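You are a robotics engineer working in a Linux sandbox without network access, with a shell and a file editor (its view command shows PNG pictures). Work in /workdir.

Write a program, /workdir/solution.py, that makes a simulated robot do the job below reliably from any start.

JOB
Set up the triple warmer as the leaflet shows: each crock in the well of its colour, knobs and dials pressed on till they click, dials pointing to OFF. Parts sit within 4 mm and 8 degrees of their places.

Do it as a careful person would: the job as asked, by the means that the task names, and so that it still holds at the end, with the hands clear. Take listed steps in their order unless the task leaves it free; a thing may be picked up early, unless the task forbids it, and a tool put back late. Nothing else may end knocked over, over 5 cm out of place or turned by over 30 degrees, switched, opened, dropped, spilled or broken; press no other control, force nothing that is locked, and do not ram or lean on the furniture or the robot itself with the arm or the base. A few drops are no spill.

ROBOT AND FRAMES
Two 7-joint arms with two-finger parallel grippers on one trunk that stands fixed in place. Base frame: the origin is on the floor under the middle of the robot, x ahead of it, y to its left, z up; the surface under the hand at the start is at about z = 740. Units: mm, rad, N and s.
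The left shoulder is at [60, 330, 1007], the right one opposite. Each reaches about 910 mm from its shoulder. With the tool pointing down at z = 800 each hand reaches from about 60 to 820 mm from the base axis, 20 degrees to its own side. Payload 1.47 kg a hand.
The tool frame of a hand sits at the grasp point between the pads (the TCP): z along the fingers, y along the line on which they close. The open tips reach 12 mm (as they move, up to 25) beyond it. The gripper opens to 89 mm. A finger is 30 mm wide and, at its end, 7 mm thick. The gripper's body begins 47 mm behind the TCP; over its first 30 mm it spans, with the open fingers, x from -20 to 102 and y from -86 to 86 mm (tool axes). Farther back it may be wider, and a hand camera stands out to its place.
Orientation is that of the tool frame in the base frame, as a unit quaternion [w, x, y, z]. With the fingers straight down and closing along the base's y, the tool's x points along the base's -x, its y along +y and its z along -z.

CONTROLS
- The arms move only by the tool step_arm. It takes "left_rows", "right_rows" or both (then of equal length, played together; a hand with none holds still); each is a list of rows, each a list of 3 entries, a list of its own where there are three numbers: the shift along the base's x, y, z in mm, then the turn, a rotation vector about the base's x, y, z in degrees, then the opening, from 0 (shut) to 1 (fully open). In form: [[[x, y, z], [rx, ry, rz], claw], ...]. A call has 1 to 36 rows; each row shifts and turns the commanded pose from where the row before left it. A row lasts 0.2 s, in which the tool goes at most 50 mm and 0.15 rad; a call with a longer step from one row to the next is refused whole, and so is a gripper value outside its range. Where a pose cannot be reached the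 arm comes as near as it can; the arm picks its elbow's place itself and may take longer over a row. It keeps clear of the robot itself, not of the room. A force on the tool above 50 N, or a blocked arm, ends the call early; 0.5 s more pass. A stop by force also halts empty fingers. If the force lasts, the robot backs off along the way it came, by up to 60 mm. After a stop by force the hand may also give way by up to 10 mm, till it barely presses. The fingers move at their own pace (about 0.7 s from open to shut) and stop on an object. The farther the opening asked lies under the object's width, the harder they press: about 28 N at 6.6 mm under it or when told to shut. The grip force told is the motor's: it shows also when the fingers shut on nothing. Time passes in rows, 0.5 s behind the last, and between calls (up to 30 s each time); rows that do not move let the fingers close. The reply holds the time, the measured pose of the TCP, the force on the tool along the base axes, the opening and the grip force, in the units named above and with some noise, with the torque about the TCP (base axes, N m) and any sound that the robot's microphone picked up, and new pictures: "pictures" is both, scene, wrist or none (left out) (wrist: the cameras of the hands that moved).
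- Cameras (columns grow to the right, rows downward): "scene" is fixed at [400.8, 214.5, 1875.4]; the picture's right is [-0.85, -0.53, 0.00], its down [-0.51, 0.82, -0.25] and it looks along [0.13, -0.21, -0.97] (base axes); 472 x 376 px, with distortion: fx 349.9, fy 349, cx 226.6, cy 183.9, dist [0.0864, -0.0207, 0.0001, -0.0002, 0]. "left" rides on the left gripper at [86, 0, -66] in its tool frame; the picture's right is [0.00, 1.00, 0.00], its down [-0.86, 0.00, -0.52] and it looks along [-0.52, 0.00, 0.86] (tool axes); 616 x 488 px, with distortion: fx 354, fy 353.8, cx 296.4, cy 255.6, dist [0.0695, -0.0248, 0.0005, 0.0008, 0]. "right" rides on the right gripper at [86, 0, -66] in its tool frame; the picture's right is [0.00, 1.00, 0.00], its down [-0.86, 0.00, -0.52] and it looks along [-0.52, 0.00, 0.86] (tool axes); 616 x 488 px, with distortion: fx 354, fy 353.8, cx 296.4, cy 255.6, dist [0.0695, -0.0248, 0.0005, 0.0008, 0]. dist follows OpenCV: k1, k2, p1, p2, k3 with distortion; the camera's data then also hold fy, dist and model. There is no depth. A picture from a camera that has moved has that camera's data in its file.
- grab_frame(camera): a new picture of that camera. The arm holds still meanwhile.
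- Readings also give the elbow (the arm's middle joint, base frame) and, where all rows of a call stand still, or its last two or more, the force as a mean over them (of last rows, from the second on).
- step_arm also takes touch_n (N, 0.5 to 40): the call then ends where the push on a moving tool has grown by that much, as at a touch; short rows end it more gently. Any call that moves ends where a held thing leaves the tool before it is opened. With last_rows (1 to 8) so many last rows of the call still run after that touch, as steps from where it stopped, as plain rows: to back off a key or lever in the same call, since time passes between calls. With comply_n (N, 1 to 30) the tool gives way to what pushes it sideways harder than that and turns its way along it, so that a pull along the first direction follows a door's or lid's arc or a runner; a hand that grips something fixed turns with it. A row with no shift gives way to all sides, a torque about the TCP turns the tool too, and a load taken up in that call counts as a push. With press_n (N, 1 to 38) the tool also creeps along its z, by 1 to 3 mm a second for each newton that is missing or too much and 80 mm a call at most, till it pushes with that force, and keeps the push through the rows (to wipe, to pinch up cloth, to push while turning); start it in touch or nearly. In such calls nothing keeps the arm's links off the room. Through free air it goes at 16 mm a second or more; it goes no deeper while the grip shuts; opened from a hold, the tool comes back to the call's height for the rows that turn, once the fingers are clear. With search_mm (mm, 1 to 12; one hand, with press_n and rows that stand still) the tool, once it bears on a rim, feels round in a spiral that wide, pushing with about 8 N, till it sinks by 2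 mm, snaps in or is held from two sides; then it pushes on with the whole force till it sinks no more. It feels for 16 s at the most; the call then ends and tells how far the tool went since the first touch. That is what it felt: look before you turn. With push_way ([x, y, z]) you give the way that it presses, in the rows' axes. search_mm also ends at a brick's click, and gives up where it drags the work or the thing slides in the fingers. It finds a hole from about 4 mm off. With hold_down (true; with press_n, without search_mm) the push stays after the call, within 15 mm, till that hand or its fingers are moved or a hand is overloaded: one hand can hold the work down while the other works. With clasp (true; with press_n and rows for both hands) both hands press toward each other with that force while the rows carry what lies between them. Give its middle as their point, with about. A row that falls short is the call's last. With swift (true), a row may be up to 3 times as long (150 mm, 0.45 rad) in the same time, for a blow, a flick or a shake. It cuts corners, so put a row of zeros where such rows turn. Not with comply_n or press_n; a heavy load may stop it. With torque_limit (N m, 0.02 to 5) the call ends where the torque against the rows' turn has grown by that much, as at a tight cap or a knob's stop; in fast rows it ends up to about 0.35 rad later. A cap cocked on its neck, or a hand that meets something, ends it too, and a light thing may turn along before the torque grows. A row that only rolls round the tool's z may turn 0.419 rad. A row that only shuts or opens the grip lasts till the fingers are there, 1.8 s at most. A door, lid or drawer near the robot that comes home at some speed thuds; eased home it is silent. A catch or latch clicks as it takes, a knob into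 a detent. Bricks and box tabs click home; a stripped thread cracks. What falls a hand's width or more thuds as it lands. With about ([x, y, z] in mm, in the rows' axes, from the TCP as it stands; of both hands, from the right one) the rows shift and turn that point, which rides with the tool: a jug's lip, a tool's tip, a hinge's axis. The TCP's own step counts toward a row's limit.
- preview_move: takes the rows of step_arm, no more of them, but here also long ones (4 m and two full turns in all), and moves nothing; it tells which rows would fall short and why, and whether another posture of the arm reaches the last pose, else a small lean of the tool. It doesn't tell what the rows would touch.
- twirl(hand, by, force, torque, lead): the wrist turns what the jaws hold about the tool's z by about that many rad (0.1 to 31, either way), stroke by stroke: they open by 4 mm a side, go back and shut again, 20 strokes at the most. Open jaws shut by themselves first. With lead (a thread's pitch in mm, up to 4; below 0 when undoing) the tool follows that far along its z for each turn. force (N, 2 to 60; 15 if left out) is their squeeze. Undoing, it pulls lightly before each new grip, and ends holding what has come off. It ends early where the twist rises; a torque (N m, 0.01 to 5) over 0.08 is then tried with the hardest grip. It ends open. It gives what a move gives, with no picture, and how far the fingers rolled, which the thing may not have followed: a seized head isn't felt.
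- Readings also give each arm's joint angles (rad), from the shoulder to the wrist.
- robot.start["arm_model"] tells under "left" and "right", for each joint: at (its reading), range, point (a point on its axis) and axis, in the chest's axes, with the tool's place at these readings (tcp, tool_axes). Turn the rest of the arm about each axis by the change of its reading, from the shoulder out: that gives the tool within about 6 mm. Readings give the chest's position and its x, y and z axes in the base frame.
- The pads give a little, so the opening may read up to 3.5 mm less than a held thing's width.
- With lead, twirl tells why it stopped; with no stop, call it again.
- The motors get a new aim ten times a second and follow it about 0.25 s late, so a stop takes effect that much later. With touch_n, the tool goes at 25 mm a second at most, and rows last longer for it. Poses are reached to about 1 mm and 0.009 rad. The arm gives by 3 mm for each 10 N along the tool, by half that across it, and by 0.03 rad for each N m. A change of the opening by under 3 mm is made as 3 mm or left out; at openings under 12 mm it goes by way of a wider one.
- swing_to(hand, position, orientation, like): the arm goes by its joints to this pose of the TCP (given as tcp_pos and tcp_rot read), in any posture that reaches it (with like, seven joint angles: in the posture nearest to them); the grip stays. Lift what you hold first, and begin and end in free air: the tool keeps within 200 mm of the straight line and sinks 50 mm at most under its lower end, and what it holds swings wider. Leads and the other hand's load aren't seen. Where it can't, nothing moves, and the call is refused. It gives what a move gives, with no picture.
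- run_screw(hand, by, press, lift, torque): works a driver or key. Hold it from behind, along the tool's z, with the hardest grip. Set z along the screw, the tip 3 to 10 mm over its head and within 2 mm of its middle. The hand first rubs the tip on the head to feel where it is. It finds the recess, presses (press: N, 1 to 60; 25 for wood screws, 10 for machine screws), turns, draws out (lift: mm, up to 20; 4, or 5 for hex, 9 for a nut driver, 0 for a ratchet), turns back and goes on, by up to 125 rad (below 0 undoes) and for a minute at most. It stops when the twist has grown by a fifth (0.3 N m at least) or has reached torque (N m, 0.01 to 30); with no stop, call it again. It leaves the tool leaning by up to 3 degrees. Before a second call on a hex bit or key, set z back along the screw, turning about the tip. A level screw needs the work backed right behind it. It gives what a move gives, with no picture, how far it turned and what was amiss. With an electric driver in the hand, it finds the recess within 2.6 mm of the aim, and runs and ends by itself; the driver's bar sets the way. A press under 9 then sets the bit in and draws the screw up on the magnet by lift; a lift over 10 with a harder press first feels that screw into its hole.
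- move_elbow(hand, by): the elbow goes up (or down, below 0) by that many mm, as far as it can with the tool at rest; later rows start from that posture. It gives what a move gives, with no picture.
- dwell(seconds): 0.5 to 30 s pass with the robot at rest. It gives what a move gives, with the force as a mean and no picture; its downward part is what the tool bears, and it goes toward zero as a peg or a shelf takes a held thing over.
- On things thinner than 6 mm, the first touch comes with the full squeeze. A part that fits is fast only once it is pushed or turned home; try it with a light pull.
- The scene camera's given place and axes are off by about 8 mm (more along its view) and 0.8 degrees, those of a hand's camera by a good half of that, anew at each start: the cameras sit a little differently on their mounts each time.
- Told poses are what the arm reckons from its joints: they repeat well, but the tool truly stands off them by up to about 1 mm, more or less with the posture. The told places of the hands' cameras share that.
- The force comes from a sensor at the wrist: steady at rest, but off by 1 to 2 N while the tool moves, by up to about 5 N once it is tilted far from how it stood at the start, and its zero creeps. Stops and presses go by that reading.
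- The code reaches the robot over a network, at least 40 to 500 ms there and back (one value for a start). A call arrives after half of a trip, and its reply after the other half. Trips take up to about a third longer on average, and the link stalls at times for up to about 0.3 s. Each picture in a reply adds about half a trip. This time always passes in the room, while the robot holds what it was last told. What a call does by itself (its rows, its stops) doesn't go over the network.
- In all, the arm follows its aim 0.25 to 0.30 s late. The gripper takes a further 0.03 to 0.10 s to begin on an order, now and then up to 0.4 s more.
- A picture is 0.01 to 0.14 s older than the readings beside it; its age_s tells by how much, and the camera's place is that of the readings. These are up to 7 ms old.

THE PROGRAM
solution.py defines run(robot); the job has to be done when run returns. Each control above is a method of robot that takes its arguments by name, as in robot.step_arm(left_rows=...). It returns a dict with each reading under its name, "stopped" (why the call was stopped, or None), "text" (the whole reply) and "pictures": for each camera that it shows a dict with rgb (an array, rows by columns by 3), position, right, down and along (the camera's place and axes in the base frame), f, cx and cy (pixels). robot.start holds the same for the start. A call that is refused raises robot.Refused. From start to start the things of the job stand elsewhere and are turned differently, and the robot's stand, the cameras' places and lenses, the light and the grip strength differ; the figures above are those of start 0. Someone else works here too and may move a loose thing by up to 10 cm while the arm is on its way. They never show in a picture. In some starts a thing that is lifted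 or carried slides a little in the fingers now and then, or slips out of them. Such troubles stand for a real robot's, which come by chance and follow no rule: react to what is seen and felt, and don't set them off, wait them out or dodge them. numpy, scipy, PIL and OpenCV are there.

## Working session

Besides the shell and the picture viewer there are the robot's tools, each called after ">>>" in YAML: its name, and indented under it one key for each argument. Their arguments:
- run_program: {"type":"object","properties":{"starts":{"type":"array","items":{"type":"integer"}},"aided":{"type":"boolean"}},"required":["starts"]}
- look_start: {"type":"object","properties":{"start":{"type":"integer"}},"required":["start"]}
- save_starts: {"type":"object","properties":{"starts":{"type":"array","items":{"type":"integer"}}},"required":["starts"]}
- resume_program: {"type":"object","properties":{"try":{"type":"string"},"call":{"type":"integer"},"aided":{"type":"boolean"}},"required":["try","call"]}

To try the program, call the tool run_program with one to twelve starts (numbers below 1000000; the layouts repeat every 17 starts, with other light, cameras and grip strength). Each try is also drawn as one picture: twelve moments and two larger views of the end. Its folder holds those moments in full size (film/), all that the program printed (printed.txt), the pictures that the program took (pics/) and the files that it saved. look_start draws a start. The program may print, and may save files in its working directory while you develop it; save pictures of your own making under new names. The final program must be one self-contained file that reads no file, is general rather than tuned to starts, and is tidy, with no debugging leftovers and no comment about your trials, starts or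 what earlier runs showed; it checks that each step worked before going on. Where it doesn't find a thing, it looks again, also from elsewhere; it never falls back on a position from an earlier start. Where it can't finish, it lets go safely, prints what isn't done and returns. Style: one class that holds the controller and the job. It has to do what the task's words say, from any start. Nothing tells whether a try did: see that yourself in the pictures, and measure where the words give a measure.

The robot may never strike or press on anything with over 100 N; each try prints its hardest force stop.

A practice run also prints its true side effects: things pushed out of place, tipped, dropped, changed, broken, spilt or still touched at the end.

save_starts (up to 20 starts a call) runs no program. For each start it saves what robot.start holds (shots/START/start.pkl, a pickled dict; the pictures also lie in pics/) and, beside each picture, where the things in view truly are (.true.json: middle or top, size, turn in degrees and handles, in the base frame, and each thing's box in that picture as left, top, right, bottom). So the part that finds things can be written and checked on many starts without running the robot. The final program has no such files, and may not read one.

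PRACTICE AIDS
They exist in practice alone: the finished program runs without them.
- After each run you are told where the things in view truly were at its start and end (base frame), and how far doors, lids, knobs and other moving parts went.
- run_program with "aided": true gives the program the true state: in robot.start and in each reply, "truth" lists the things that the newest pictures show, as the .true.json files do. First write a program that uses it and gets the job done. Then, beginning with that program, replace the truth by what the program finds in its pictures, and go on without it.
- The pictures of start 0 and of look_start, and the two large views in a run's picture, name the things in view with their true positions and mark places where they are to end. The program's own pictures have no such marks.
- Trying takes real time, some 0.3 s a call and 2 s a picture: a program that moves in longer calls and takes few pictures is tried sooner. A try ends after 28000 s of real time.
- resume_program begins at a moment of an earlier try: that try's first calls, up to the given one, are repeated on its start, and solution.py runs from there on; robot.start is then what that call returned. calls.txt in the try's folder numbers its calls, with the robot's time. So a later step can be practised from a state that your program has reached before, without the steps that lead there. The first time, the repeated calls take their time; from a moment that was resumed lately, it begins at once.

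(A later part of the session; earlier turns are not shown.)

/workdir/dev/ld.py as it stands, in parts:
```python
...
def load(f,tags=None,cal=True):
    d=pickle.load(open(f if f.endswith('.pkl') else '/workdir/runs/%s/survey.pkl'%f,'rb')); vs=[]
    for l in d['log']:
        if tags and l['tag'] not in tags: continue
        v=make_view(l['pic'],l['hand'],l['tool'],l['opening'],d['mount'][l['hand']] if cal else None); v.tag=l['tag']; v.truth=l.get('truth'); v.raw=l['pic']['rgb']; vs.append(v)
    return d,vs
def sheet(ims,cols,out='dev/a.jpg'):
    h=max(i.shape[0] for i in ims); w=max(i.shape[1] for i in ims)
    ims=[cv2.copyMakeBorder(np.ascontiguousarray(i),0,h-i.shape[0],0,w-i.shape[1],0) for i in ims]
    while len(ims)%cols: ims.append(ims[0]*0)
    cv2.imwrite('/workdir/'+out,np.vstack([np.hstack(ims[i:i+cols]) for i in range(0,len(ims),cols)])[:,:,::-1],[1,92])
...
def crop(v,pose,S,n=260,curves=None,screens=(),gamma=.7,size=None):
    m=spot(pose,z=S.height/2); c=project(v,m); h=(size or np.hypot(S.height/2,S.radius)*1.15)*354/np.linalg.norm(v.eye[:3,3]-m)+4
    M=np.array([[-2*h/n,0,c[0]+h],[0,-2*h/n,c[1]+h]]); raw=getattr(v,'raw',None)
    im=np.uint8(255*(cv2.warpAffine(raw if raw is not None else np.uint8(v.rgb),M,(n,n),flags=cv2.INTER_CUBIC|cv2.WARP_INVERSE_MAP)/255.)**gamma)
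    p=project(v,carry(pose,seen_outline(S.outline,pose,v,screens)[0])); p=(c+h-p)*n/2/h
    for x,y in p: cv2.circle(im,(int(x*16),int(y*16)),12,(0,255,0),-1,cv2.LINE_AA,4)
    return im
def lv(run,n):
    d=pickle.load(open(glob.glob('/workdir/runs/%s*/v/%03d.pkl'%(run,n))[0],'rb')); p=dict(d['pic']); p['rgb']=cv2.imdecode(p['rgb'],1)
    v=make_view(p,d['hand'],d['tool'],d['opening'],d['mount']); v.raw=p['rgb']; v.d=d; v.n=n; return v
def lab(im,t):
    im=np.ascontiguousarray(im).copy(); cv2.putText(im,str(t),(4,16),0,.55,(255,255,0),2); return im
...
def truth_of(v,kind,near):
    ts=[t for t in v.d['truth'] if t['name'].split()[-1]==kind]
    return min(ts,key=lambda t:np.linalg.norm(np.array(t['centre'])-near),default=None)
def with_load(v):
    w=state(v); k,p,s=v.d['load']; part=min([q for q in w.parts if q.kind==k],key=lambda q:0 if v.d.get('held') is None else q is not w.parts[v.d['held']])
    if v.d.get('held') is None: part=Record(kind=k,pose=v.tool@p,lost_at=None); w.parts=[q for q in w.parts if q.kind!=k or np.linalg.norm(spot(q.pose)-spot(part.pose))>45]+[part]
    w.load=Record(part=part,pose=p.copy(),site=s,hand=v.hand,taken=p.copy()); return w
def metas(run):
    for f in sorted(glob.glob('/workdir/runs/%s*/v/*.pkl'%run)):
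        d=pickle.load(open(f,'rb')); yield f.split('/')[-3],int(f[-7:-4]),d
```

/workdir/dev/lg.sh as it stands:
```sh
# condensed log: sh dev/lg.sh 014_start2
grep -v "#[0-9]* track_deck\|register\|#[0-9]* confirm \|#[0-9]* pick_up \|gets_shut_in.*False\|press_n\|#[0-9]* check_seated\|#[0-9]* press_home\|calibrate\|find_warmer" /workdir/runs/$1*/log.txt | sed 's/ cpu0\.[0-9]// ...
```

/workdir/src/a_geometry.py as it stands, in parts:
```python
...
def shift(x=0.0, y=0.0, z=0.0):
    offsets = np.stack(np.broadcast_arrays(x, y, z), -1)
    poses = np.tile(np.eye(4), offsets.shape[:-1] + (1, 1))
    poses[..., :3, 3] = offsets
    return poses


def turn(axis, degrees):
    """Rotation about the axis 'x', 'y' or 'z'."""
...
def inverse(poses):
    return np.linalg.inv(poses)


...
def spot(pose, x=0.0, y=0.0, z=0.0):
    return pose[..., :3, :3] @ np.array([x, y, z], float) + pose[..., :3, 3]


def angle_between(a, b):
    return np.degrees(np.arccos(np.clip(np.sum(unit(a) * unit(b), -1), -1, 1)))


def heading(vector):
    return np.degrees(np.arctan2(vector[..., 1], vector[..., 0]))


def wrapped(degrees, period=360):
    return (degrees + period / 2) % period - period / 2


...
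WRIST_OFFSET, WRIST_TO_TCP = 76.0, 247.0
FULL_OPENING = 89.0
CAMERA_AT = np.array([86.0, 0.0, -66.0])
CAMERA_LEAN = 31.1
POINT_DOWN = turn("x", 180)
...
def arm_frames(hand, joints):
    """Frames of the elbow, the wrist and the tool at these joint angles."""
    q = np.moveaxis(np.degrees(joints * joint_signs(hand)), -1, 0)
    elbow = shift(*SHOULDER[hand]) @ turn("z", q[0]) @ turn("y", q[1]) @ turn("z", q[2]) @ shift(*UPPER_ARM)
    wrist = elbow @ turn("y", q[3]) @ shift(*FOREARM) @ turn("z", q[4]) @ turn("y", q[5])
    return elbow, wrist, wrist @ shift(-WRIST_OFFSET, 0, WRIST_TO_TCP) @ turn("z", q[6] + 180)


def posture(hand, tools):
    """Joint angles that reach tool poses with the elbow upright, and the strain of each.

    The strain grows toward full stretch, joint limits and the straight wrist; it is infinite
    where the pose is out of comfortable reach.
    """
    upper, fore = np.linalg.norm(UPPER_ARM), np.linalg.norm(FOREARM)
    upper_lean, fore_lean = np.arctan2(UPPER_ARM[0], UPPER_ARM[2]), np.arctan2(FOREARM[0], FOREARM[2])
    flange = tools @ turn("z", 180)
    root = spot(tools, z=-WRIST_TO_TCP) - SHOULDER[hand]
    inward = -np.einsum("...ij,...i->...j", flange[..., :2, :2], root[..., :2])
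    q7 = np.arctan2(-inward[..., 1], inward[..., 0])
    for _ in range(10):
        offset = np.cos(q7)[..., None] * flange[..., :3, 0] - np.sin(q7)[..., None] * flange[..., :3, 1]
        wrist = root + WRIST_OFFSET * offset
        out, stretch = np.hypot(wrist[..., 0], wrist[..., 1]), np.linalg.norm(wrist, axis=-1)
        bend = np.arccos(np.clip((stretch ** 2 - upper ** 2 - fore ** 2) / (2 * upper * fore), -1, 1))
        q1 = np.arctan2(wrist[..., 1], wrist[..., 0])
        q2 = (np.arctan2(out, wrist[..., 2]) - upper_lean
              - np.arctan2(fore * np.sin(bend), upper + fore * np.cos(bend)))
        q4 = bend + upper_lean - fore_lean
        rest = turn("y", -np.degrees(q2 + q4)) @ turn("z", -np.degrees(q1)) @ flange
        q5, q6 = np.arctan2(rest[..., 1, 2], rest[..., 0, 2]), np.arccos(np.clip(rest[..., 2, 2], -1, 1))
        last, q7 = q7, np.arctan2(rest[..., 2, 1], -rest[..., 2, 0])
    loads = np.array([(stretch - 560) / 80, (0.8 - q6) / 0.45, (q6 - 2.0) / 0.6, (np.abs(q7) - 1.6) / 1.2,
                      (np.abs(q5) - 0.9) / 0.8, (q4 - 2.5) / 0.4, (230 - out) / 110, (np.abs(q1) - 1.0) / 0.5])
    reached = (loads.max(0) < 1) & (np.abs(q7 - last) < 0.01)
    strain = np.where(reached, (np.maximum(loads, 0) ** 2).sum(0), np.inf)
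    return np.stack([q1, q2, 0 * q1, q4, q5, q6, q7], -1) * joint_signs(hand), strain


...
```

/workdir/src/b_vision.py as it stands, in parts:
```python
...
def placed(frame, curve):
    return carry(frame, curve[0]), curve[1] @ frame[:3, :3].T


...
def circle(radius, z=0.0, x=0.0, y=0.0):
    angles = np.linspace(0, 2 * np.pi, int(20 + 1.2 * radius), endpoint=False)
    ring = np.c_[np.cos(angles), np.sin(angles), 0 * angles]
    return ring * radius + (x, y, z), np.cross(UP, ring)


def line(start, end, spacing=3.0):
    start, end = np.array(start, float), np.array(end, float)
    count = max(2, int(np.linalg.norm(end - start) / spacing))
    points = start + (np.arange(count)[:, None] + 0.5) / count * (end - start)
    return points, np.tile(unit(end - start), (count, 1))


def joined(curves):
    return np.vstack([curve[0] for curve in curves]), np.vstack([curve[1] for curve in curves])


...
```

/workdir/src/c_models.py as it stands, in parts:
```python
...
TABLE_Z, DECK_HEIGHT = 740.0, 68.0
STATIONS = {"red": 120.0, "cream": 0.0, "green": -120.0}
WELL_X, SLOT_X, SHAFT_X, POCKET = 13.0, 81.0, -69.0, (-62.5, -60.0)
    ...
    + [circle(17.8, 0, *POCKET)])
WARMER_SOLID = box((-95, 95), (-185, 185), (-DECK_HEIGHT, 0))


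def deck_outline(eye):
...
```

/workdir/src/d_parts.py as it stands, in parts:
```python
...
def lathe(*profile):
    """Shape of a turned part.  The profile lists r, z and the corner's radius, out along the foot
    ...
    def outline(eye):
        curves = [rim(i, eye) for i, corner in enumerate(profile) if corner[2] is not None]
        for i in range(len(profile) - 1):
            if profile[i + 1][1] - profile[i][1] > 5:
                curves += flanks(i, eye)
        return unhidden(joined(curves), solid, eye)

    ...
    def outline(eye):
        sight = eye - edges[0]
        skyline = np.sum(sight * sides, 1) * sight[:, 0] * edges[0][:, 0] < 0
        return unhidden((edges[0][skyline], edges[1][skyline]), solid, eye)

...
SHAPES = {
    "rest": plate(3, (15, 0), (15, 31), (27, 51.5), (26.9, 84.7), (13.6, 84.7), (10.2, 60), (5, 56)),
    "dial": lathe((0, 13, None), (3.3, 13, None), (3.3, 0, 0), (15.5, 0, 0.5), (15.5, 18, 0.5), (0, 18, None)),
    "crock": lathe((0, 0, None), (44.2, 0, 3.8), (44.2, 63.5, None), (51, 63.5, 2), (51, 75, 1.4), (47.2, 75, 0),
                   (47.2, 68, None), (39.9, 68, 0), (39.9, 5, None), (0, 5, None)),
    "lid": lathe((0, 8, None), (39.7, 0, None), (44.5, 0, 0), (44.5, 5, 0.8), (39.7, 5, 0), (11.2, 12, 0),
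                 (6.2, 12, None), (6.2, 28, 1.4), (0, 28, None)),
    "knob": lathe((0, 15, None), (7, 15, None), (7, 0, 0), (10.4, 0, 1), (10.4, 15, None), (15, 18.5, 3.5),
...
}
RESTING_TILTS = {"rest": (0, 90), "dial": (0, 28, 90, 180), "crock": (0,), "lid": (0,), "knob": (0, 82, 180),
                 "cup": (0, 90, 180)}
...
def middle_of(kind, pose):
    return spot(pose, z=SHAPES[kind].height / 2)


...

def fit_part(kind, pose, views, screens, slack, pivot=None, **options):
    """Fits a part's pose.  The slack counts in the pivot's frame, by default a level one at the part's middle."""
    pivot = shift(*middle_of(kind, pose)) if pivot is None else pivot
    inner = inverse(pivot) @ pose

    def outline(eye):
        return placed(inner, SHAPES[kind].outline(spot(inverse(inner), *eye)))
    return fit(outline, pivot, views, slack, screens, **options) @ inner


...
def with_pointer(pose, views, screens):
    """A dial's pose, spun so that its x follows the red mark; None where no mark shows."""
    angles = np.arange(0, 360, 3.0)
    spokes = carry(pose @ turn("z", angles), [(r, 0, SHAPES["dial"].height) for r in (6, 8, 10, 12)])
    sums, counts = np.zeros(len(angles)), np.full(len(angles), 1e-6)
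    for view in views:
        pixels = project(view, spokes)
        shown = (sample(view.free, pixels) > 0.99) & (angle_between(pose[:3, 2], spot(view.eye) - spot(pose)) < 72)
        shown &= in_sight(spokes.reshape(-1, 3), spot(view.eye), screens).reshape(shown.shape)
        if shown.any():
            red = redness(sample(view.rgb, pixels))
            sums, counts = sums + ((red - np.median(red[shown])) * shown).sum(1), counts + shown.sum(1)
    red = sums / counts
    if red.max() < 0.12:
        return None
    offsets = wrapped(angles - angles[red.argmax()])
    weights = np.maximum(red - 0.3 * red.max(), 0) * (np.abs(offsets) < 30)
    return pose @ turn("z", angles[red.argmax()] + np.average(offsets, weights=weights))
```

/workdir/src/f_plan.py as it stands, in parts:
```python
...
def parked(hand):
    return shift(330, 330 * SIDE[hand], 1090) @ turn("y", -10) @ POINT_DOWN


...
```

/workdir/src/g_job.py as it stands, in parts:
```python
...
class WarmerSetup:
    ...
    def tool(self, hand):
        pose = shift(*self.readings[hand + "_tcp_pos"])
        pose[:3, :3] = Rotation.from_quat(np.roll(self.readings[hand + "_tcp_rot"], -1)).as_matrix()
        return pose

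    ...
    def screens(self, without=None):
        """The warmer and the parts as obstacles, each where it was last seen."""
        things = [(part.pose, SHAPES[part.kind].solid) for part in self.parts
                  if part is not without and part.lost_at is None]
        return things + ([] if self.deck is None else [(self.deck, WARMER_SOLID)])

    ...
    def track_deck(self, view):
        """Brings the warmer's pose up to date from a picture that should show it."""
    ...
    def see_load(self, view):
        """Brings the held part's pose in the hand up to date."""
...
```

```bash
cd /workdir && python - <<'E'
import re
s=open('src/d_parts.py').read()
s=s.replace('''    "dial": lathe((0, 13, None), (3.3, 13, None), (3.3, 0, 0), (15.5, 0, 0.5), (15.5, 18, 0.5), (0, 18, None)),''','''    "dial": lathe((0, 13, None), (3.3, 13, None), (3.3, 0, 0), (15.5, 0, 0.5), (15.65, 16.9, 0), (14.35, 18, 0),
                  (0, 18, None)),''')
s=s.replace('''(39.7, 5, 0), (11.2, 12, 0),
                 (6.2, 12, None), (6.2, 28, 1.4), (0, 28, None)),''','''(39.7, 5, 0), (11.2, 12, 0),
                 (11.2, 14, 0), (6.2, 14, None), (6.2, 28, 1.4), (0, 28, None)),''')
open('src/d_parts.py','w').write(s)
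E
cat > dev/q3.py <<'E'
exec(open('dev/ld.py').read())
ims=[]
MARK=joined([line((2.5,y,18),(13.8,y,18),1.4) for y in (-1.65,1.65)]+[line((1.9,-1.1,18),(1.9,1.1,18),0.7)])
for run in ('016_start9','016_start7','016_start6'):
  last=None
  for r,n,d in metas(run):
    if d['load'] and d['load'][0]=='dial':
        v=lv(run,n); w=with_load(v)
        first=last!=n-1 and last is None or n-last>1; last=n
        if first: prior=d['load'][1]
        p=v.tool@prior; piv=v.tool@shift(*spot(prior@d['load'][2])); inner=inverse(piv)@p
        def ol(e):
            return placed(inner,joined([SHAPES['dial'].outline(spot(inverse(inner),*e)),MARK]))
        m=with_pointer(p,[v],[]); 
        if m is None: continue
        inner=inverse(piv)@m
        q=fit(ol,piv,[v],(2,.4,2,.6,4,4),w.screens(w.load.part))@inner
        def h(p):
            p=POINT_DOWN@p; return '%s l%5.1f s%6.1f'%(p[:3,3].round(1),np.degrees(np.arctan2(p[0,2],p[2,2])),heading(p[:3,0]))
        t=truth_of(v,'dial',spot(q)); tw=[t for t in d['truth'] if 'warmer' in t['name']]
        if first: print(run,'prior',h(prior))
        print('  ',n,h(inverse(v.tool)@q),'err',spot(q,z=9)-t['centre'],round(wrapped(heading(q[:3,0])-90-t['yaw']),1),t.get('tilt'))
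E
python dev/q3.py | cut -c1-130 | head -90
```

```text
016_start9 prior [ -2.2  -0.  -30.4] l 10.1 s-164.6
   48 [  0.    0.3 -30. ] l 10.2 s-167.1 err [ 165.9  -389.08  126.27] -59.6 20
   49 [  0.4   0.3 -30. ] l 10.1 s-167.2 err [ 165.05 -386.4    86.13] -56.6 20
   50 [  0.2   0.6 -30. ] l 10.2 s-167.5 err [ 165.03 -385.14  100.41] -57.4 20
   51 [  0.3   0.4 -29.7] l 10.2 s-167.2 err [ 164.9  -386.41   84.71] -55.5 20
016_start9 prior [  9.3   0.  -28.7] l-10.0 s-138.5
   61 [  8.8   0.4 -28.3] l -7.8 s-139.2 err [1.38 0.67 1.24] 81.3 3
016_start9 prior [ -0.1  -0.1 -29.8] l  0.1 s  44.8
   65 [ -0.3  -0.1 -28.1] l  0.0 s  46.3 err [ 0.1  -0.48  1.18] 92.9 1
   66 [ -0.3  -0.3 -27.9] l  0.1 s  45.5 err [0.89 0.17 1.18] 92.0 1
   67 [ -0.3  -0.4 -28.4] l  0.2 s  45.2 err [ 0.55 -0.34  0.89] 92.0 4
   68 [ -0.1  -0.4 -28. ] l  0.2 s  45.4 err [ 0.   -0.15  0.73] 92.3 4
016_start9 prior [  0.3   0.  -28.8] l  0.0 s 119.8
   78 [  2.2  -0.6 -27.4] l  0.0 s 126.1 err [-0.17 -0.85  1.23] 93.3 1
   79 [  2.3  -0.6 -27.6] l  0.1 s 124.8 err [ 0.45 -0.95  0.8 ] 91.8 2
   80 [  2.5  -0.6 -27.4] l  0.2 s 125.3 err [-0.09 -1.19  1.07] 91.6 2
   81 [  2.3  -0.3 -27.4] l  0.1 s 124.9 err [ 0.47 -0.92  0.84] 91.7 2
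016_start7 prior [ -0.2  -0.1 -29.3] l  0.1 s  15.4
   51 [ -0.4   0.8 -29.5] l  0.2 s  16.6 err [ -29.27 -554.17  118.37] 112.3 0
   52 [ -0.7   0.8 -29.6] l  0.3 s  16.6 err [ -29.88 -551.91   77.99] 109.5 0
   53 [ -1.    0.7 -29.4] l  0.4 s  14.8 err [ -28.31 -550.49   97.2 ] 104.4 0
   54 [ -0.2   0.5 -28.2] l  1.1 s  14.8 err [ -28.32 -550.89   80.8 ] 107.4 0
   55 [ -0.9   0.4 -29. ] l  0.7 s  14.8 err [ -28.87 -552.13   96.15] 106.9 0
   56 [ -0.8   0.6 -28.8] l  1.4 s  16.1 err [ -27.65 -551.27   80.74] 108.7 0
016_start7 prior [ 11.   -0.  -30.3] l-20.3 s-118.3
   69 [ 10.7   0.3 -29.6] l-19.9 s-123.5 err [-0.05  0.32 -0.55] 79.3 1
   70 [ 11.1  -0.2 -29.8] l-20.7 s-119.5 err [-0.51 -0.15 -0.79] 83.2 2
016_start7 prior [ -0.3   0.  -30.1] l  0.0 s 165.2
   88 [ -1.4  -0.8 -29.3] l -0.1 s 165.4 err [-1.12 -0.13 -0.51] 93.1 0
   89 [ -0.9  -0.9 -29.6] l -0.2 s 164.6 err [-0.31  0.34 -0.05] 91.8 2
   90 [ -0.9  -0.8 -29.2] l -0.0 s 164.9 err [-0.42 -0.69 -0.36] 92.0 2
   91 [ -1.5  -0.6 -29.4] l -0.1 s 164.3 err [-1.04  0.35 -0.74] 92.0 2
   92 [ -1.2  -1.  -29.4] l  0.5 s 165.3 err [-0.44 -0.56  0.21] 92.3 1
   93 [ -1.3  -0.9 -29.5] l  0.5 s 165.2 err [-0.6   0.27  0.15] 92.5 2
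016_start6 prior [  0.1  -0.  -29. ] l  0.4 s 125.9
   47 [ -1.1   0.5 -28.8] l  1.5 s 130.4 err [0.45 0.3  0.53] 91.1 2
016_start6 prior [ -8.2   0.1 -30.9] l 10.0 s 134.4
   51 [ -7.6   1.4 -27.8] l  7.9 s 135.3 err [0.39 1.32 0.07] 91.4 2
   52 [ -7.6   0.9 -27.9] l  8.0 s 139.1 err [ 0.31  1.02 -0.03] 95.2 2
   53 [ -7.4   1.1 -27.7] l  7.9 s 137.5 err [0.36 1.09 0.07] 94.3 2
   54 [ -7.8   1.3 -28. ] l  7.9 s 136.6 err [ 0.51  0.71 -0.2 ] 93.3 2
016_start6 prior [  0.1  -0.  -30.6] l  0.1 s  45.1
   73 [ -0.4  -0.3 -29.3] l  4.6 s  33.3 err [0.46 1.23 0.72] 80.5 11
   74 [ -1.1  -0.  -29.9] l  7.6 s  26.4 err [-0.19  1.57 -0.23] 80.0 11
016_start6 prior [-10.1   0.  -31. ] l 20.2 s -46.6
   83 [ -8.9  -0.4 -30. ] l 19.3 s -49.5 err [0.14 0.01 0.17] 88.5 0
016_start6 prior [  7.1   0.  -29.4] l  0.3 s -14.8
   87 [  6.6   0.7 -28.6] l  0.3 s -14.4 err [ 1.15  0.76 -0.46] 90.2 0
016_start6 prior [ -0.5   0.  -30.1] l -0.4 s-165.0
   91 [ -0.6   0.6 -29.1] l -0.7 s-164.8 err [0.74 1.35 0.25] 88.4 0
016_start6 prior [ -0.2  -0.  -29.4] l -0.0 s 105.0
   95 [ -1.1   0.4 -28.6] l -0.3 s 108.5 err [ 1.71  0.66 -0.38] 95.6 0
```

```bash
cd /workdir && grep -h REFUSED runs/01[3-7]*/log.txt | cut -c1-220 | sort | uniq -c | sort -rn | head; grep -h "!!" runs/01[3-7]*/log.txt | sort | uniq -c | sort -rn | head -30; python - <<'E'
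import pickle
s=pickle.load(open('shots/1/start.pkl','rb'))
m=s['arm_model']['right']
print([j['range'] for j in (m['joints'] if 'joints' in m else m)] if not isinstance(m,str) else m)
E
```

```text
      3    REFUSED swing_to it found no way there; nothing moved
     16 !! pick_up the fingers met something on the way to the dial
      8 !! measure the rest isn't where it was
      6 !! pick_up the fingers didn't close on the lid as they should
      2 !! track_deck the warmer isn't where it was
      2 !! press_home the green dial doesn't sit right
      2 !! pick_up the fingers didn't close on the dial as they should
      2 !! measure the knob isn't where it was
      2 !! measure the dial isn't where it was
      2 !! check_seated the green dial doesn't sit right
      1 !! set_down the left arm found no way
      1 !! measure the crock isn't where it was
      1 !! check_seated the warmer isn't where it wasTraceback (most recent call last):
  File "<stdin>", line 4, in <module>
TypeError: string indices must be integers, not 'str'
```

```bash
cd /workdir && grep -B12 -A6 "slipped" runs/014_start4/log.txt | cut -c1-230 | head -40; grep -n -i "left the\|leaves\|slip" runs/014_start4/calls.txt | head -5; tail -3 runs/014_start4/calls.txt | cut -c1-300
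```

```text
215 340.5 s swing_to
216 340.7 s grab_frame
217 344.1 s swing_to
```

```bash
cd /workdir && python - <<'E'
import pickle
s=pickle.load(open('shots/1/start.pkl','rb'))
m=s['arm_model']['right']
print(type(m), str(m)[:1200])
E
sh dev/lg.sh 014_start4 200 | sed -n 1,40p | tail -32; cat runs/014_start4/printed.txt | head -5
```

```text
<class 'dict'> {'at': [1.04283, -0.37141, -0.36285, 2.01359, -0.13003, 1.47847, -2.42758], 'range': [[-3.05433, 3.05433], [-2.02458, 2.05949], [-3.05433, 3.05433], [-0.05236, 3.15905], [-3.05433, 3.05433], [-1.65806, 3.10669], [-3.05433, 3.05433]], 'point': [[60.0, -330.0, 0.0], [60.0, -330.0, 0.0], [6.4, -421.9, 273.0], [45.6, -391.7, 290.8], [315.1, -171.1, 335.6], [315.1, -171.1, 335.6], [372.4, -121.3, 238.6]], 'axis': [[0.0, 0.0, 1.0], [-0.8638, 0.5038, 0.0], [-0.1828, -0.3135, 0.9318], [-0.6409, 0.7567, 0.1288], [0.752, 0.6527, -0.0927], [-0.6555, 0.7552, -0.0003], [-0.0002, -0.0005, -1.0]], 'slides': [False, False, False, False, False, False, False], 'tcp': [372.4, -121.4, 88.8], 'tool_axes': [[-1.0, -0.0008, 0.0002], [-0.0008, 1.0, -0.0005], [-0.0002, -0.0005, -1.0]]}
#95 see_load view32 ->  held [-26.8  -0.5 -78.8] lean 20.5 roll 0.2 spin 0.3
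#97 see_load view33 ->  held [-27.8  -0.1 -79.8] lean 20.4 roll 0.1 spin 0.2
   #100 T4 <733.2 -27.4 887.4 t159.5 h-0> F [-0.5 -0.3 -0.2] op 53.9 stop7
#103 see_load view34 ->  held [-27.7  -0.4 -81.1] lean 19.7 roll 0.3 spin 0.3
#105 see_load view35 ->  held [-28.2  -0.1 -80.8] lean 20.3 roll 0.2 spin 0.4
   #108 T4 <734.4 -27.5 888.0 t159.6 h-1> F [-0.4 -0.5  0.5] op 53.9 stop7
   #111 T4 <734.1 -28.3 887.4 t159.7 h-1> F [-0.5 -0.6  0.2] op 53.9 stop7
   ...4 taps
   sits_in [view36] True [-0.5 -0.1 -0.1 -0.1 -0.3 -0.2] 0.68
#128 measure rest<467.7 130.5 749.5 t0.0 h-179> ->  
#128 plan_seating rest<467.7 130.5 749.5 t0.0 h-179> cream rest -> move(left c0.8 lean10 w54 sp14 pick<466.2 130.4 830.2 t170.0 h1> put<733.3 92.7 868.8 t170.0 h0>) 
#137 see_load view40 ->  held [-13.2  -0.3 -83.9] lean 10.5 roll 0.1 spin -179.8
#139 see_load view41 ->  held [-13.6  -0.1 -85.5] lean 10.0 roll -0.1 spin -179.9
   #142 T4 <733.2 94.1 873.7 t170.2 h0> F [-0.1 -0.5  0.3] op 53.9 stop13
   sits_in [view42] True [   0.1   -0.    -0.2   -0.7   -0.  -179.8] 0.72
#150 measure rest<465.6 214.7 749.9 t0.0 h180> ->  
#150 plan_seating rest<465.6 214.7 749.9 t0.0 h180> red rest -> move(left c0.5 lean10 w54 sp14 pick<464.1 214.7 830.5 t170.0 h-0> put<732.5 213.7 869.4 t170.0 h0>) 
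   #158 swing_to {} <565.8 205.6 926.1 t170.8 h1> F [-0.3 -0.1 -1.4] op 0.0 stopped (left hand): the held thing left the tool; the comma ['heard: thud']
#168 measure rest<554.7 212.9 742.8 t73.6 h-170> ->   cpu3.6
#168 plan_seating rest<554.7 212.9 742.8 t73.6 h-170> red rest ->  
#168 plan_relay rest<554.7 212.9 742.8 t73.6 h-170> ->  
#174 measure rest<554.7 212.9 742.7 t73.6 h-171> ->  
#174 plan_seating rest<554.7 212.9 742.7 t73.6 h-171> red rest ->  
#174 plan_relay rest<554.7 212.9 742.7 t73.6 h-171> ->  
#180 measure rest<554.8 213.2 742.7 t73.5 h-169> ->  
#180 plan_seating rest<554.8 213.2 742.7 t73.5 h-169> red rest ->  
#180 plan_relay rest<554.8 213.2 742.7 t73.5 h-169> ->  
#186 measure rest<554.7 213.1 742.7 t73.5 h-169> ->  
#186 plan_seating rest<554.7 213.1 742.7 t73.5 h-169> red rest ->  
#186 plan_relay rest<554.7 213.1 742.7 t73.5 h-169> ->  
#192 measure rest<554.8 213.0 742.7 t73.5 h-170> ->  
#192 plan_seating rest<554.8 213.0 742.7 t73.5 h-170> red rest ->  
Setback: the rest slipped out of the fingers
Setback: there is no way to take the rest
Setback: there is no way to take the rest
Setback: there is no way to take the rest
Setback: there is no way to take the rest
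```

```bash
cd /workdir && python - <<'E'
s=open('src/a_geometry.py').read()
s=s.replace('''def posture(hand, tools):
    """Joint angles that reach tool poses with the elbow upright, and the strain of each.

    The strain grows toward full stretch, joint limits and the straight wrist; it is infinite
    where the pose is out of comfortable reach.
    """
    upper,''','''def posture(hand, tools):
    """Joint angles that reach tool poses with the elbow upright, and the strain of each.

    The strain grows toward full stretch, joint limits and the straight wrist; it is infinite
    where the pose is out of comfortable reach.  The wrist is bent upward only where nothing else serves.
    """
    joints, strain = bent_posture(hand, tools.reshape(-1, 4, 4), 1)
    others = np.flatnonzero(np.isinf(strain) & (tools[..., 2, 2].ravel() > -0.9))
    if len(others):
        upward, extra = bent_posture(hand, tools.reshape(-1, 4, 4)[others], -1)
        others, upward, extra = (values[np.isfinite(extra)] for values in (others, upward, extra))
        joints[others], strain[others] = upward, extra + UPWARD_STRAIN
    return joints.reshape(tools.shape[:-2] + (7,)), strain.reshape(tools.shape[:-2])


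def bent_posture(hand, tools, way):
    """Like posture, with the wrist bent downward (1) or upward (-1)."""
    upper,''')
s=s.replace('''        q5, q6 = np.arctan2(rest[..., 1, 2], rest[..., 0, 2]), np.arccos(np.clip(rest[..., 2, 2], -1, 1))
        last, q7 = q7, np.arctan2(rest[..., 2, 1], -rest[..., 2, 0])
    loads = np.array([(stretch - 560) / 80, (0.8 - q6) / 0.45, (q6 - 2.0) / 0.6, (np.abs(q7) - 1.6) / 1.2,
                      (np.abs(q5) - 0.9) / 0.8, (q4 - 2.5) / 0.4, (230 - out) / 110, (np.abs(q1) - 1.0) / 0.5])''','''        q5, q6 = np.arctan2(way * rest[..., 1, 2], way * rest[..., 0, 2]), way * np.arccos(np.clip(rest[..., 2, 2], -1, 1))
        last, q7 = q7, np.arctan2(way * rest[..., 2, 1], -way * rest[..., 2, 0])
    loads = np.array([(stretch - 560) / 80, (0.8 - np.abs(q6)) / 0.45, (q6 - 2.0) / 0.6, (-1.1 - q6) / 0.4,
                      (np.abs(q7) - 1.6) / 1.2, (np.abs(q5) - 0.9) / 0.8, (q4 - 2.5) / 0.4, (230 - out) / 110,
                      (np.abs(q1) - 1.0) / 0.5])''')
s=s.replace('''FULL_OPENING = 89.0
''','''UPWARD_STRAIN = 2.0
FULL_OPENING = 89.0
''')
open('src/a_geometry.py','w').write(s)
E
cat > dev/q4.py <<'E'
exec(open('dev/ld.py').read())
for hand in ('right',):
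  for x,y,z in ((690,-100,880),(690,100,880),(740,-200,880),(450,-100,770),(450,-330,770),(600,-400,770)):
    for yaw in (0,180):
        ts=np.arange(-60,66,5.); T=shift(x,y,z)@turn('y',-ts)@turn('z',yaw)@POINT_DOWN
        q,s=posture(hand,T); e=np.abs(arm_frames(hand,q)[2]-T).max((1,2))
        print(x,y,yaw,''.join(' .' if np.isinf(a) else (' +' if b[5]>0 else ' -') for a,b in zip(s,q)),'%.2f'%np.max(e[np.isfinite(s)],initial=0))
print(posture('left',parked('left')))
E
python dev/q4.py
```

```text
690 -100 0  . . . . . . . . . . . + + + + + + + + . . . - - - - 0.05
690 -100 180  . . . . . . . . . . . . + + + + + + + . . . - - - - 0.05
690 100 0  . . . . . . . . . . . . . . . . + + + + + + + + + . 0.04
690 100 180  . . . . . . . . . . . . . . . . + + + + + + + + + . 0.04
740 -200 0  . . . . . . . . . . . . + + + + + + . . . . . - - - 0.00
740 -200 180  . . . . . . . . . . . . . . . . . + . . . . . - . . 0.00
450 -100 0  + + + + + + + + + + + + + + . . . . - - - - - - - - 0.03
450 -100 180  . . . . . . . . + + + + + + . . . . - - . . . . . . 0.03
450 -330 0  + + + + + + + + + + + + + . . . . . . . . . . - . . 0.00
450 -330 180  . . . . . . . . . . . . . . . . . . . . . . . . . . 0.00
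600 -400 0  . . . . . + + + + + + + + + + . . . . - - - - - - - 0.00
600 -400 180  . . . . . . . . . . . . . . . . . . . . . . . . . . 0.00
(array([-0.  , -0.86, -0.  ,  2.42,  0.  ,  1.41, -0.  ]), array(0.5))
```

```bash
cd /workdir && python - <<'E'
s=open('src/d_parts.py').read()
s=s.replace('''RESTING_TILTS =''','''MARK = joined([line((2.5, y, 18), (13.8, y, 18), 1.4) for y in (-1.65, 1.65)] + [line((1.9, -1.1, 18), (1.9, 1.1, 18), 0.7)])
RESTING_TILTS =''')
s=s.replace('''def fit_part(kind, pose, views, screens, slack, pivot=None, **options):''','''def fit_part(kind, pose, views, screens, slack, pivot=None, marked=False, **options):''')
s=s.replace('''        return placed(inner, SHAPES[kind].outline(spot(inverse(inner), *eye)))
''','''        eye = spot(inverse(inner), *eye)
        return placed(inner, joined([SHAPES[kind].outline(eye)] + [MARK] * int(marked and angle_between(eye, UP) < 68)))
''')
s=s.replace('''    return pose @ turn("z", angles[red.argmax()] + np.average(offsets, weights=weights))
''','''    pose = pose @ turn("z", angles[red.argmax()] + np.average(offsets, weights=weights))
    return fit_part("dial", pose, views, screens, (1, 1, 0.5, 0.5, 0.5, 10), pose, marked=True, rounds=((4, 3, 2), (2, 2, 2)))
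''')
open('src/d_parts.py','w').write(s)
s=open('src/c_models.py').read()
s=s.replace('''WARMER_SOLID = box((-95, 95), (-185, 185), (-DECK_HEIGHT, 0))

''','''WARMER_BLOCK = box((-95, 95), (-185, 185), (-DECK_HEIGHT, 0))
WELL_DEPTH, SLOT_DEPTH, POCKET_DEPTH = 46.0, 20.0, 25.0


def warmer_solid(points):
    x, y, z = np.moveaxis(points, -1, 0)
    aside = y - STATIONS["red"] * np.clip(np.round(y / STATIONS["red"]), -1, 1)
    hollows = (np.maximum(np.hypot(x - WELL_X, aside) - 44.9, -WELL_DEPTH - z),
               np.maximum(np.maximum(np.abs(x - SLOT_X) - 3.5, np.abs(aside) - 15.5), -SLOT_DEPTH - z),
               np.maximum(np.hypot(x - POCKET[0], y - POCKET[1]) - 17.8, -POCKET_DEPTH - z))
    return np.maximum(WARMER_BLOCK(points), -np.minimum.reduce(hollows))

''')
open('src/c_models.py','w').write(s)
s=open('src/g_job.py').read()
s=s.replace('WARMER_SOLID','warmer_solid')
open('src/g_job.py','w').write(s)
E
cat > dev/q5.py <<'E'
exec(open('dev/ld.py').read())
import sys
rows=[]
for run in ('016_start9','016_start7','016_start6','016_start8'):
  for r,n,d in metas(run):
    if d['load'] and d['load'][0] in sys.argv[1].split(','):
        v=lv(run,n); w=with_load(v); k=d['load'][0]
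        if abs(spot(inverse(w.deck)@v.tool)[0])>130 or abs(spot(inverse(w.deck)@v.tool)[1])>180: continue
        w.see_load(v)
        try: w.track_deck(v)
        except Setback: continue
        q=w.load.part.pose; t=truth_of(v,k,spot(q)); tw=[t for t in d['truth'] if 'warmer' in t['name']]
        if not t or not tw: continue
        ep=middle_of(k,q)-t['centre']
        if np.linalg.norm(ep)>8: continue
        T=shift(*tw[0]['centre'][:2],808)@turn('z',tw[0]['yaw']); loc=spot(inverse(T)@q)*[1,1,0]
        ed=spot(w.deck,*loc)-spot(T,*loc); H=turn('z',heading(v.tool[:3,1])-90)[:3,:3]
        p=POINT_DOWN@w.load.pose
        print(run[-1],n,k,v.hand[0],'part',ep@H,'deck',ed@H,'rel',(ed-ep)@H,'yaw %.2f'%(heading(w.deck[:3,0])-tw[0]['yaw']),'lean %.1f'%np.degrees(np.arctan2(p[0,2],p[2,2])),'sp %.1f'%wrapped(heading(q[:3,0])-t['yaw'],180))
E
python dev/q5.py dial,rest | sed 's/\(\.[0-9]\)[0-9]/\1/g; s/  */ /g' | cut -c1-130
```

```text
9 28 rest r part [-0.1 0.4 1.0] deck [ -38.3 -203.8 1.5] rel [ -38.1 -204.2 0.4] yaw 90.0 lean 0.2 sp 89.8
9 29 rest r part [ 0.1 -0.1 0.1] deck [ -38.3 -202.9 1.9] rel [ -38.4 -202.7 1.8] yaw 90.0 lean 0.4 sp 89.9
9 30 rest r part [-0.5 -0. 1.1] deck [ -38.1 -202.6 2.0] rel [ -37.5 -202.6 0.9] yaw 90.0 lean 0.4 sp 89.9
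9 31 rest r part [-0.5 0.4 0.0] deck [ -37.3 -202.0 1.9] rel [ -36.8 -202.4 1.8] yaw 90.0 lean 0.7 sp 89.3
9 36 rest r part [-1.5 -0.4 2.3 ] deck [ 83.8 -84.7 1.5] rel [ 85.4 -84.3 -0.7] yaw 90.0 lean 9.9 sp 89.8
9 37 rest r part [-0.8 -0.5 0.7] deck [ 81.7 -81.5 1.7] rel [ 82.6 -81. 0.9] yaw 90.1 lean 9.7 sp 89.3
9 42 rest l part [0.1 1.0 0.1] deck [202.6 39.5 1.4] rel [202.4 38.4 1.3] yaw 90.5 lean 10.4 sp -90.0
9 43 rest l part [-0.3 0.9 0.5] deck [200.0 38.6 0.0] rel [200.3 37.7 -0.4] yaw 90.5 lean 10.4 sp -89.3
9 65 dial r part [0.1 0.3 1.2] deck [-2.7 98.2 1. ] rel [-2.8 97.8 -0.2] yaw 89.9 lean -0.1 sp -0.7
9 66 dial r part [-0.7 0.4 1.1] deck [-7.4 95.1 0.9] rel [-6.7 94.7 -0.1] yaw 90.0 lean 0.1 sp 0.0
9 67 dial r part [-0.1 0.6 0.9 ] deck [ 5.6 94.9 0.4] rel [ 5.8 94.2 -0.4] yaw 90.1 lean 0.1 sp -0.7
9 68 dial r part [0.0 0.1 0.7] deck [ 6.7 96.7 0.2] rel [ 6.6 96.6 -0.5] yaw 90.1 lean 0.2 sp -0.5
9 78 dial l part [-0.4 0.9 1.4] deck [-48.3 187.1 0.5] rel [-47.8 186.2 -0.8] yaw 90.5 lean -0.2 sp 2.3
9 79 dial l part [-1.1 0.5 1. ] deck [-87.7 172.2 0.6] rel [-86.6 171.7 -0.3] yaw 90.6 lean -0.0 sp 1.6
9 80 dial l part [-0.9 1.0 1.2] deck [-84.3 174.3 0.6] rel [-83.4 173.2 -0.6] yaw 90.6 lean 0.1 sp 1.2
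9 81 dial l part [-0.9 0.4 0.8] deck [-85.2 173.9 0.7] rel [-84.3 173.5 -0.1] yaw 90.6 lean 0.1 sp 1.5
7 28 rest r part [ 1.6 -0.2 -1.0] deck [ -42.3 -198.9 -0.4] rel [ -43.9 -198.7 0.6] yaw 89.2 lean 0.9 sp 89.1
7 29 rest r part [ 2.0 -0.7 -7.7] deck [ -43.2 -195.9 -0.3] rel [ -45.2 -195.2 7.3] yaw 89.2 lean 4.0 sp 89.2
7 34 rest r part [ 0.8 -0.4 -1.3] deck [ 80.3 -80.9 -0.5] rel [ 79.5 -80.5 0.7] yaw 89.2 lean 10.9 sp -89.8
7 35 rest r part [ 1.5 -0.6 -1.8] deck [ 81. -78.6 -0.0] rel [ 79.4 -78.0 1.8] yaw 89.1 lean 10.5 sp -89.8
7 40 rest l part [ 0.5 0.0 -1.6] deck [200.2 39.3 0.5] rel [199.7 39.3 2.1] yaw 89.6 lean 10.3 sp -89.4
7 41 rest l part [ 1.8 0.3 -1.9] deck [197.4 40.3 0.2] rel [195.5 40.0 2.1] yaw 89.6 lean 10.2 sp -89.5
7 69 dial l part [-0.5 0.3 -0.1] deck [ 28.2 -94.8 0.0] rel [ 28.7 -95.2 0.2] yaw 90.5 lean -20.6 sp -2.0
7 70 dial l part [-0.7 0.2 -0.6] deck [ 26.3 -94.6 0.1] rel [ 27.1 -94.8 0.7] yaw 90.6 lean -20.8 sp -2.6
7 88 dial l part [ 0.1 1.3 -0.5] deck [-173.0 99.6 -0.1] rel [-173.1 98.3 0.3] yaw 90.5 lean 0.1 sp 0.2
7 89 dial l part [ 0.6 0.4 -0.2] deck [-171.2 90.1 -0.1] rel [-171.8 89.7 0.1] yaw 90.5 lean 0.0 sp 0.1
7 90 dial l part [-0.4 0.7 -0.4] deck [-172.1 90.6 -0.1] rel [-171.7 89.8 0.3 ] yaw 90.5 lean 0.1 sp 0.1
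7 91 dial l part [ 0.6 1.0 -0.8] deck [-171.6 93.7 -0.1] rel [-172.2 92.6 0.6] yaw 90.5 lean 0.0 sp 0.5
7 92 dial l part [-0.1 0.8 -0.0] deck [-169.2 93.5 -0.2] rel [-169.0 92.7 -0.2] yaw 90.6 lean 0.8 sp 0.3
7 93 dial l part [ 0.7 0.7 -0.2] deck [-172.1 91.3 -0.1] rel [-172.9 90.5 0.0] yaw 90.5 lean 0.8 sp 0.7
6 28 rest r part [-0.1 -1.4 -1.3 ] deck [ -37.6 -202.2 0.5] rel [ -37.5 -200.7 1.8] yaw 90.0 lean 9.8 sp 89.3
6 29 rest r part [ 0.0 -1.0 -0.7] deck [ -38.7 -201.1 0.9] rel [ -38.7 -200.1 1.7 ] yaw 89.9 lean 10.2 sp 89.5
6 34 rest r part [-0.0 -1.5 -2.1] deck [ 85.5 -81.7 0.4] rel [ 85.6 -80.2 2.6] yaw 90.0 lean 20.1 sp 89.6
6 35 rest r part [ 0.2 -1.3 -3. ] deck [ 83.6 -82.4 0.0] rel [ 83.4 -81.1 3.0] yaw 89.9 lean 20.0 sp 89.4
6 40 rest l part [-1.0 -0.7 0.7] deck [205.4 42.0 0.5] rel [206.5 42.8 -0.2] yaw 90.2 lean 10.6 sp 89.7
6 41 rest l part [ 0.2 -0.5 0.1] deck [201.8 39.0 1.1] rel [201.6 39.5 0.9] yaw 90.1 lean 10.4 sp 89.2
6 51 dial l part [ 0.4 -1.2 0.4] deck [ -94.1 -170.0 0.9] rel [ -94.6 -168.8 0.5] yaw 90.1 lean 7.9 sp 0.2
6 52 dial l part [ 0.0 -0.7 0.7] deck [ -91.7 -172.6 0.9] rel [ -91.7 -171.8 0.1] yaw 90.1 lean 7.8 sp 0.0
6 53 dial l part [ 0.2 -0.9 0.6] deck [ -85.9 -175.9 1.1] rel [ -86.1 -174.9 0.4] yaw 90.0 lean 8.0 sp 0.7
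6 54 dial l part [-0.2 -0.7 0.6] deck [ -86.7 -175.4 1.1 ] rel [ -86.4 -174.6 0.4] yaw 90.0 lean 8.1 sp 0.5
8 28 rest r part [ 1.4 0.7 -2.3] deck [ -39.1 -200.8 -0.8] rel [ -40.5 -201.5 1.4] yaw 90.8 lean 19.7 sp -89.3
8 29 rest r part [ 1.7 0.9 -3.8 ] deck [ -40.3 -201.2 -1.0] rel [ -42.1 -202.2 2.7] yaw 90.9 lean 19.8 sp -89.3
8 34 rest l part [ 1.0 -1.7 -0.9] deck [ 79.5 -82.6 -0.1] rel [ 78.5 -80.9 0.7] yaw 90.4 lean 10.7 sp 89.7
8 35 rest l part [ 1.1 -1.6 -1.2] deck [ 84.0 -80.3 -1.5] rel [ 82.8 -78.6 -0.2] yaw 90.4 lean 10.6 sp 89.5
8 40 rest l part [ 1.4 -1.7 -2.0] deck [203. 41.3 -0.0] rel [201.5 43.1 1.9] yaw 90.5 lean 0.6 sp 88.8
8 41 rest l part [ 1.7 -1.8 -6.6] deck [200.8 41.2 -0.2] rel [199.0 43.1 6.3] yaw 90.5 lean 4.4 sp 88.8
8 42 rest l part [ 0.1 -1.9 -5.7] deck [203.4 37.2 0.0] rel [203.3 39.1 5.8] yaw 90.4 lean 4.6 sp 88.7
8 43 rest l part [ 0.1 -1.4 -4.5] deck [205.1 38.5 0.2 ] rel [205.0 40.0 4.7] yaw 90.4 lean 4.8 sp 89.2
8 48 dial l part [-0.3 -1.1 -0.7] deck [-167.5 97.6 -0.8] rel [-167.1 98.8 -0.0] yaw 90.3 lean -10.0 sp 1.8
8 49 dial l part [ 0.0 -1.6 -0.8] deck [-174.8 75.2 -0.6] rel [-174.8 76.8 0.2] yaw 90.0 lean -10.1 sp 1.0
8 50 dial l part [-0.5 -0.8 -0.9] deck [-174.1 81.3 -0.8] rel [-173.6 82.1 0.1] yaw 90.2 lean -9.7 sp 1.0
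8 51 dial l part [-0.7 -1.2 -0.6 ] deck [-174.5 83.1 -0.5] rel [-173.7 84.3 0.0] yaw 90.0 lean -9.6 sp 1.5
```

```bash
cd /workdir && sed -i "s/tw\[0\]\['yaw'\])/tw[0]['yaw']+90)/; s/-tw\[0\]\['yaw'\]+90)/-tw[0]['yaw']-90)/" dev/q5.py && sed -i "s/print(run\[-1\].*/print(run[-1],n,k,v.hand[0],'P%5.1f%5.1f%5.1f'%tuple(ep@H),'D%5.1f%5.1f%5.1f'%tuple(ed@H),'R%5.1f%5.1f%5.1f'%tuple((ed-ep)@H))/" dev/q5.py && python dev/q5.py dial,rest | paste - - 
```

```text
9 28 rest r P -0.2  0.4  1.1 D -1.9 -1.0  1.4 R -1.7 -1.4  0.3	9 29 rest r P  0.1 -0.2  0.1 D -2.1 -1.2  1.9 R -2.2 -1.0  1.8
9 30 rest r P -0.6 -0.0  1.1 D -2.2 -1.6  1.9 R -1.6 -1.6  0.8	9 31 rest r P -0.5  0.5  0.0 D -2.0 -1.3  1.8 R -1.5 -1.8  1.8
9 36 rest r P -1.6 -0.4  2.3 D -1.3 -2.5  1.5 R  0.2 -2.1 -0.8	9 37 rest r P -0.9 -0.5  0.8 D -1.3 -2.2  1.7 R -0.4 -1.7  0.9
9 42 rest l P  0.2  1.1  0.2 D  0.3  1.1  1.6 R  0.1  0.0  1.4	9 43 rest l P -0.3  0.9  0.5 D  0.8  0.8  0.2 R  1.1 -0.2 -0.4
9 65 dial r P  0.1  0.4  1.3 D -0.9  0.7  1.0 R -1.0  0.4 -0.3	9 66 dial r P -0.7  0.4  1.1 D -0.6  0.6  1.0 R  0.1  0.2 -0.1
9 67 dial r P -0.1  0.7  0.9 D -1.0  0.7  0.4 R -0.9  0.0 -0.5	9 68 dial r P  0.1  0.1  0.8 D -0.7  0.5  0.3 R -0.8  0.3 -0.5
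9 78 dial l P -0.5  0.9  1.4 D -0.5  1.9  0.7 R -0.0  1.0 -0.7	9 79 dial l P -1.2  0.5  1.0 D -1.1  1.8  0.8 R  0.1  1.3 -0.3
9 80 dial l P -0.9  1.1  1.3 D -1.0  2.0  0.8 R -0.1  0.9 -0.5	9 81 dial l P -1.0  0.5  0.9 D -1.1  1.8  0.9 R -0.1  1.4 -0.0
7 28 rest r P  1.6 -0.2 -1.1 D  2.1  0.5 -0.5 R  0.5  0.7  0.6	7 29 rest r P  2.0 -0.7 -7.7 D  1.8  0.2 -0.5 R -0.2  0.9  7.3
7 34 rest r P  0.8 -0.4 -1.3 D  1.0  0.5 -0.6 R  0.2  0.9  0.7	7 35 rest r P  1.6 -0.6 -1.9 D  0.7  0.5 -0.1 R -0.9  1.1  1.8
7 40 rest l P  0.5  0.1 -1.6 D -0.6  1.5  0.5 R -1.1  1.5  2.2	7 41 rest l P  1.9  0.3 -1.9 D -0.5  1.3  0.2 R -2.3  1.0  2.1
7 69 dial l P -0.5  0.4 -0.2 D -1.3 -0.7  0.1 R -0.8 -1.1  0.3	7 70 dial l P -0.8  0.2 -0.7 D -1.7 -0.4  0.2 R -0.9 -0.6  0.8
7 88 dial l P  0.2  1.3 -0.5 D -0.5  1.9 -0.1 R -0.7  0.6  0.4	7 89 dial l P  0.6  0.4 -0.3 D -0.7  1.9 -0.1 R -1.3  1.4  0.2
7 90 dial l P -0.5  0.8 -0.5 D -0.8  1.9 -0.1 R -0.3  1.1  0.4	7 91 dial l P  0.7  1.1 -0.8 D -0.8  1.8 -0.1 R -1.4  0.7  0.7
7 92 dial l P -0.2  0.8 -0.1 D -0.7  2.0 -0.2 R -0.6  1.2 -0.2	7 93 dial l P  0.8  0.8 -0.3 D -0.6  1.9 -0.1 R -1.4  1.1  0.2
6 28 rest r P -0.1 -1.5 -1.3 D -1.3 -3.2  0.5 R -1.2 -1.7  1.8	6 29 rest r P  0.0 -1.1 -0.8 D -1.4 -2.7  0.8 R -1.4 -1.6  1.6
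6 34 rest r P -0.1 -1.5 -2.2 D -0.3 -3.4  0.4 R -0.2 -1.9  2.6	6 35 rest r P  0.3 -1.4 -3.0 D -0.5 -2.6  0.1 R -0.7 -1.2  3.1
6 40 rest l P -1.1 -0.8  0.8 D  0.2 -1.4  0.7 R  1.2 -0.6 -0.1	6 41 rest l P  0.2 -0.5  0.1 D  0.3 -1.4  1.2 R  0.1 -0.9  1.1
6 51 dial l P  0.5 -1.2  0.5 D -0.3 -1.2  0.9 R -0.8 -0.0  0.4	6 52 dial l P  0.0 -0.8  0.8 D -0.6 -1.3  0.8 R -0.6 -0.5  0.1
6 53 dial l P  0.3 -0.9  0.7 D -0.5 -1.5  1.0 R -0.7 -0.6  0.3	6 54 dial l P -0.2 -0.8  0.6 D -0.4 -1.6  1.0 R -0.2 -0.8  0.3
8 28 rest r P  1.5  0.8 -2.3 D -0.9  0.2 -0.8 R -2.4 -0.6  1.5	8 29 rest r P  1.8  1.0 -3.8 D -0.8  0.1 -1.0 R -2.6 -0.9  2.8
8 34 rest l P  1.0 -1.8 -0.9 D -0.1 -2.9 -0.2 R -1.1 -1.2  0.8	8 35 rest l P  1.2 -1.7 -1.3 D  0.7 -2.9 -1.5 R -0.5 -1.2 -0.3
8 40 rest l P  1.5 -1.8 -2.0 D  1.1 -2.7 -0.1 R -0.4 -1.0  1.9	8 41 rest l P  1.7 -1.8 -6.6 D  1.1 -2.5 -0.2 R -0.7 -0.7  6.4
8 42 rest l P  0.1 -2.0 -5.8 D  1.1 -2.7  0.1 R  1.0 -0.7  5.9	8 43 rest l P  0.1 -1.5 -4.6 D  1.2 -2.5  0.2 R  1.1 -1.1  4.8
8 48 dial l P -0.4 -1.2 -0.7 D -1.5 -0.5 -0.8 R -1.2  0.7 -0.1	8 49 dial l P  0.0 -1.6 -0.9 D -1.4 -0.7 -0.6 R -1.4  1.0  0.3
8 50 dial l P -0.5 -0.9 -1.0 D -1.4 -0.5 -0.9 R -0.9  0.4  0.1	8 51 dial l P -0.7 -1.2 -0.6 D -1.8 -0.4 -0.6 R -1.1  0.8  0.0
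```

```bash
cd /workdir && cat > dev/q6.py <<'E'
exec(open('dev/ld.py').read())
ims=[]
for run,n in (('016_start9',48),('016_start9',65),('016_start9',78),('016_start7',88),('016_start8',48),('016_start6',51),('016_start9',28),('016_start9',29),('016_start6',28),('016_start8',34),('016_start8',41),('016_start7',29)):
    v=lv(run,n); w=with_load(v); k=w.load.part.kind; w.see_load(v); w.track_deck(v)
    y=120*round(spot(inverse(w.deck)@w.load.part.pose)[1]/120)
    if k=='dial':
        P=w.deck@shift(SHAFT_X,y,0); c=joined([circle(3,0),circle(3,12)]); sz=12
    else:
        P=w.deck@shift(SLOT_X,y,0); c=joined([line((x,-15,0),(x,15,0),2) for x in (-6.8,6.8)]+[placed(inverse(P)@w.load.part.pose,SHAPES['rest'].outline(spot(inverse(w.load.part.pose)@v.eye)))]); sz=40
    S=Record(height=12 if k=='dial' else 40,radius=5,outline=lambda e:c)
    ims.append(lab(crop(v,P,S,300,size=sz),'%s %d'%(run[-1],n)))
sheet(ims,4)
E
python dev/q6.py
```

```text
(no output)
```

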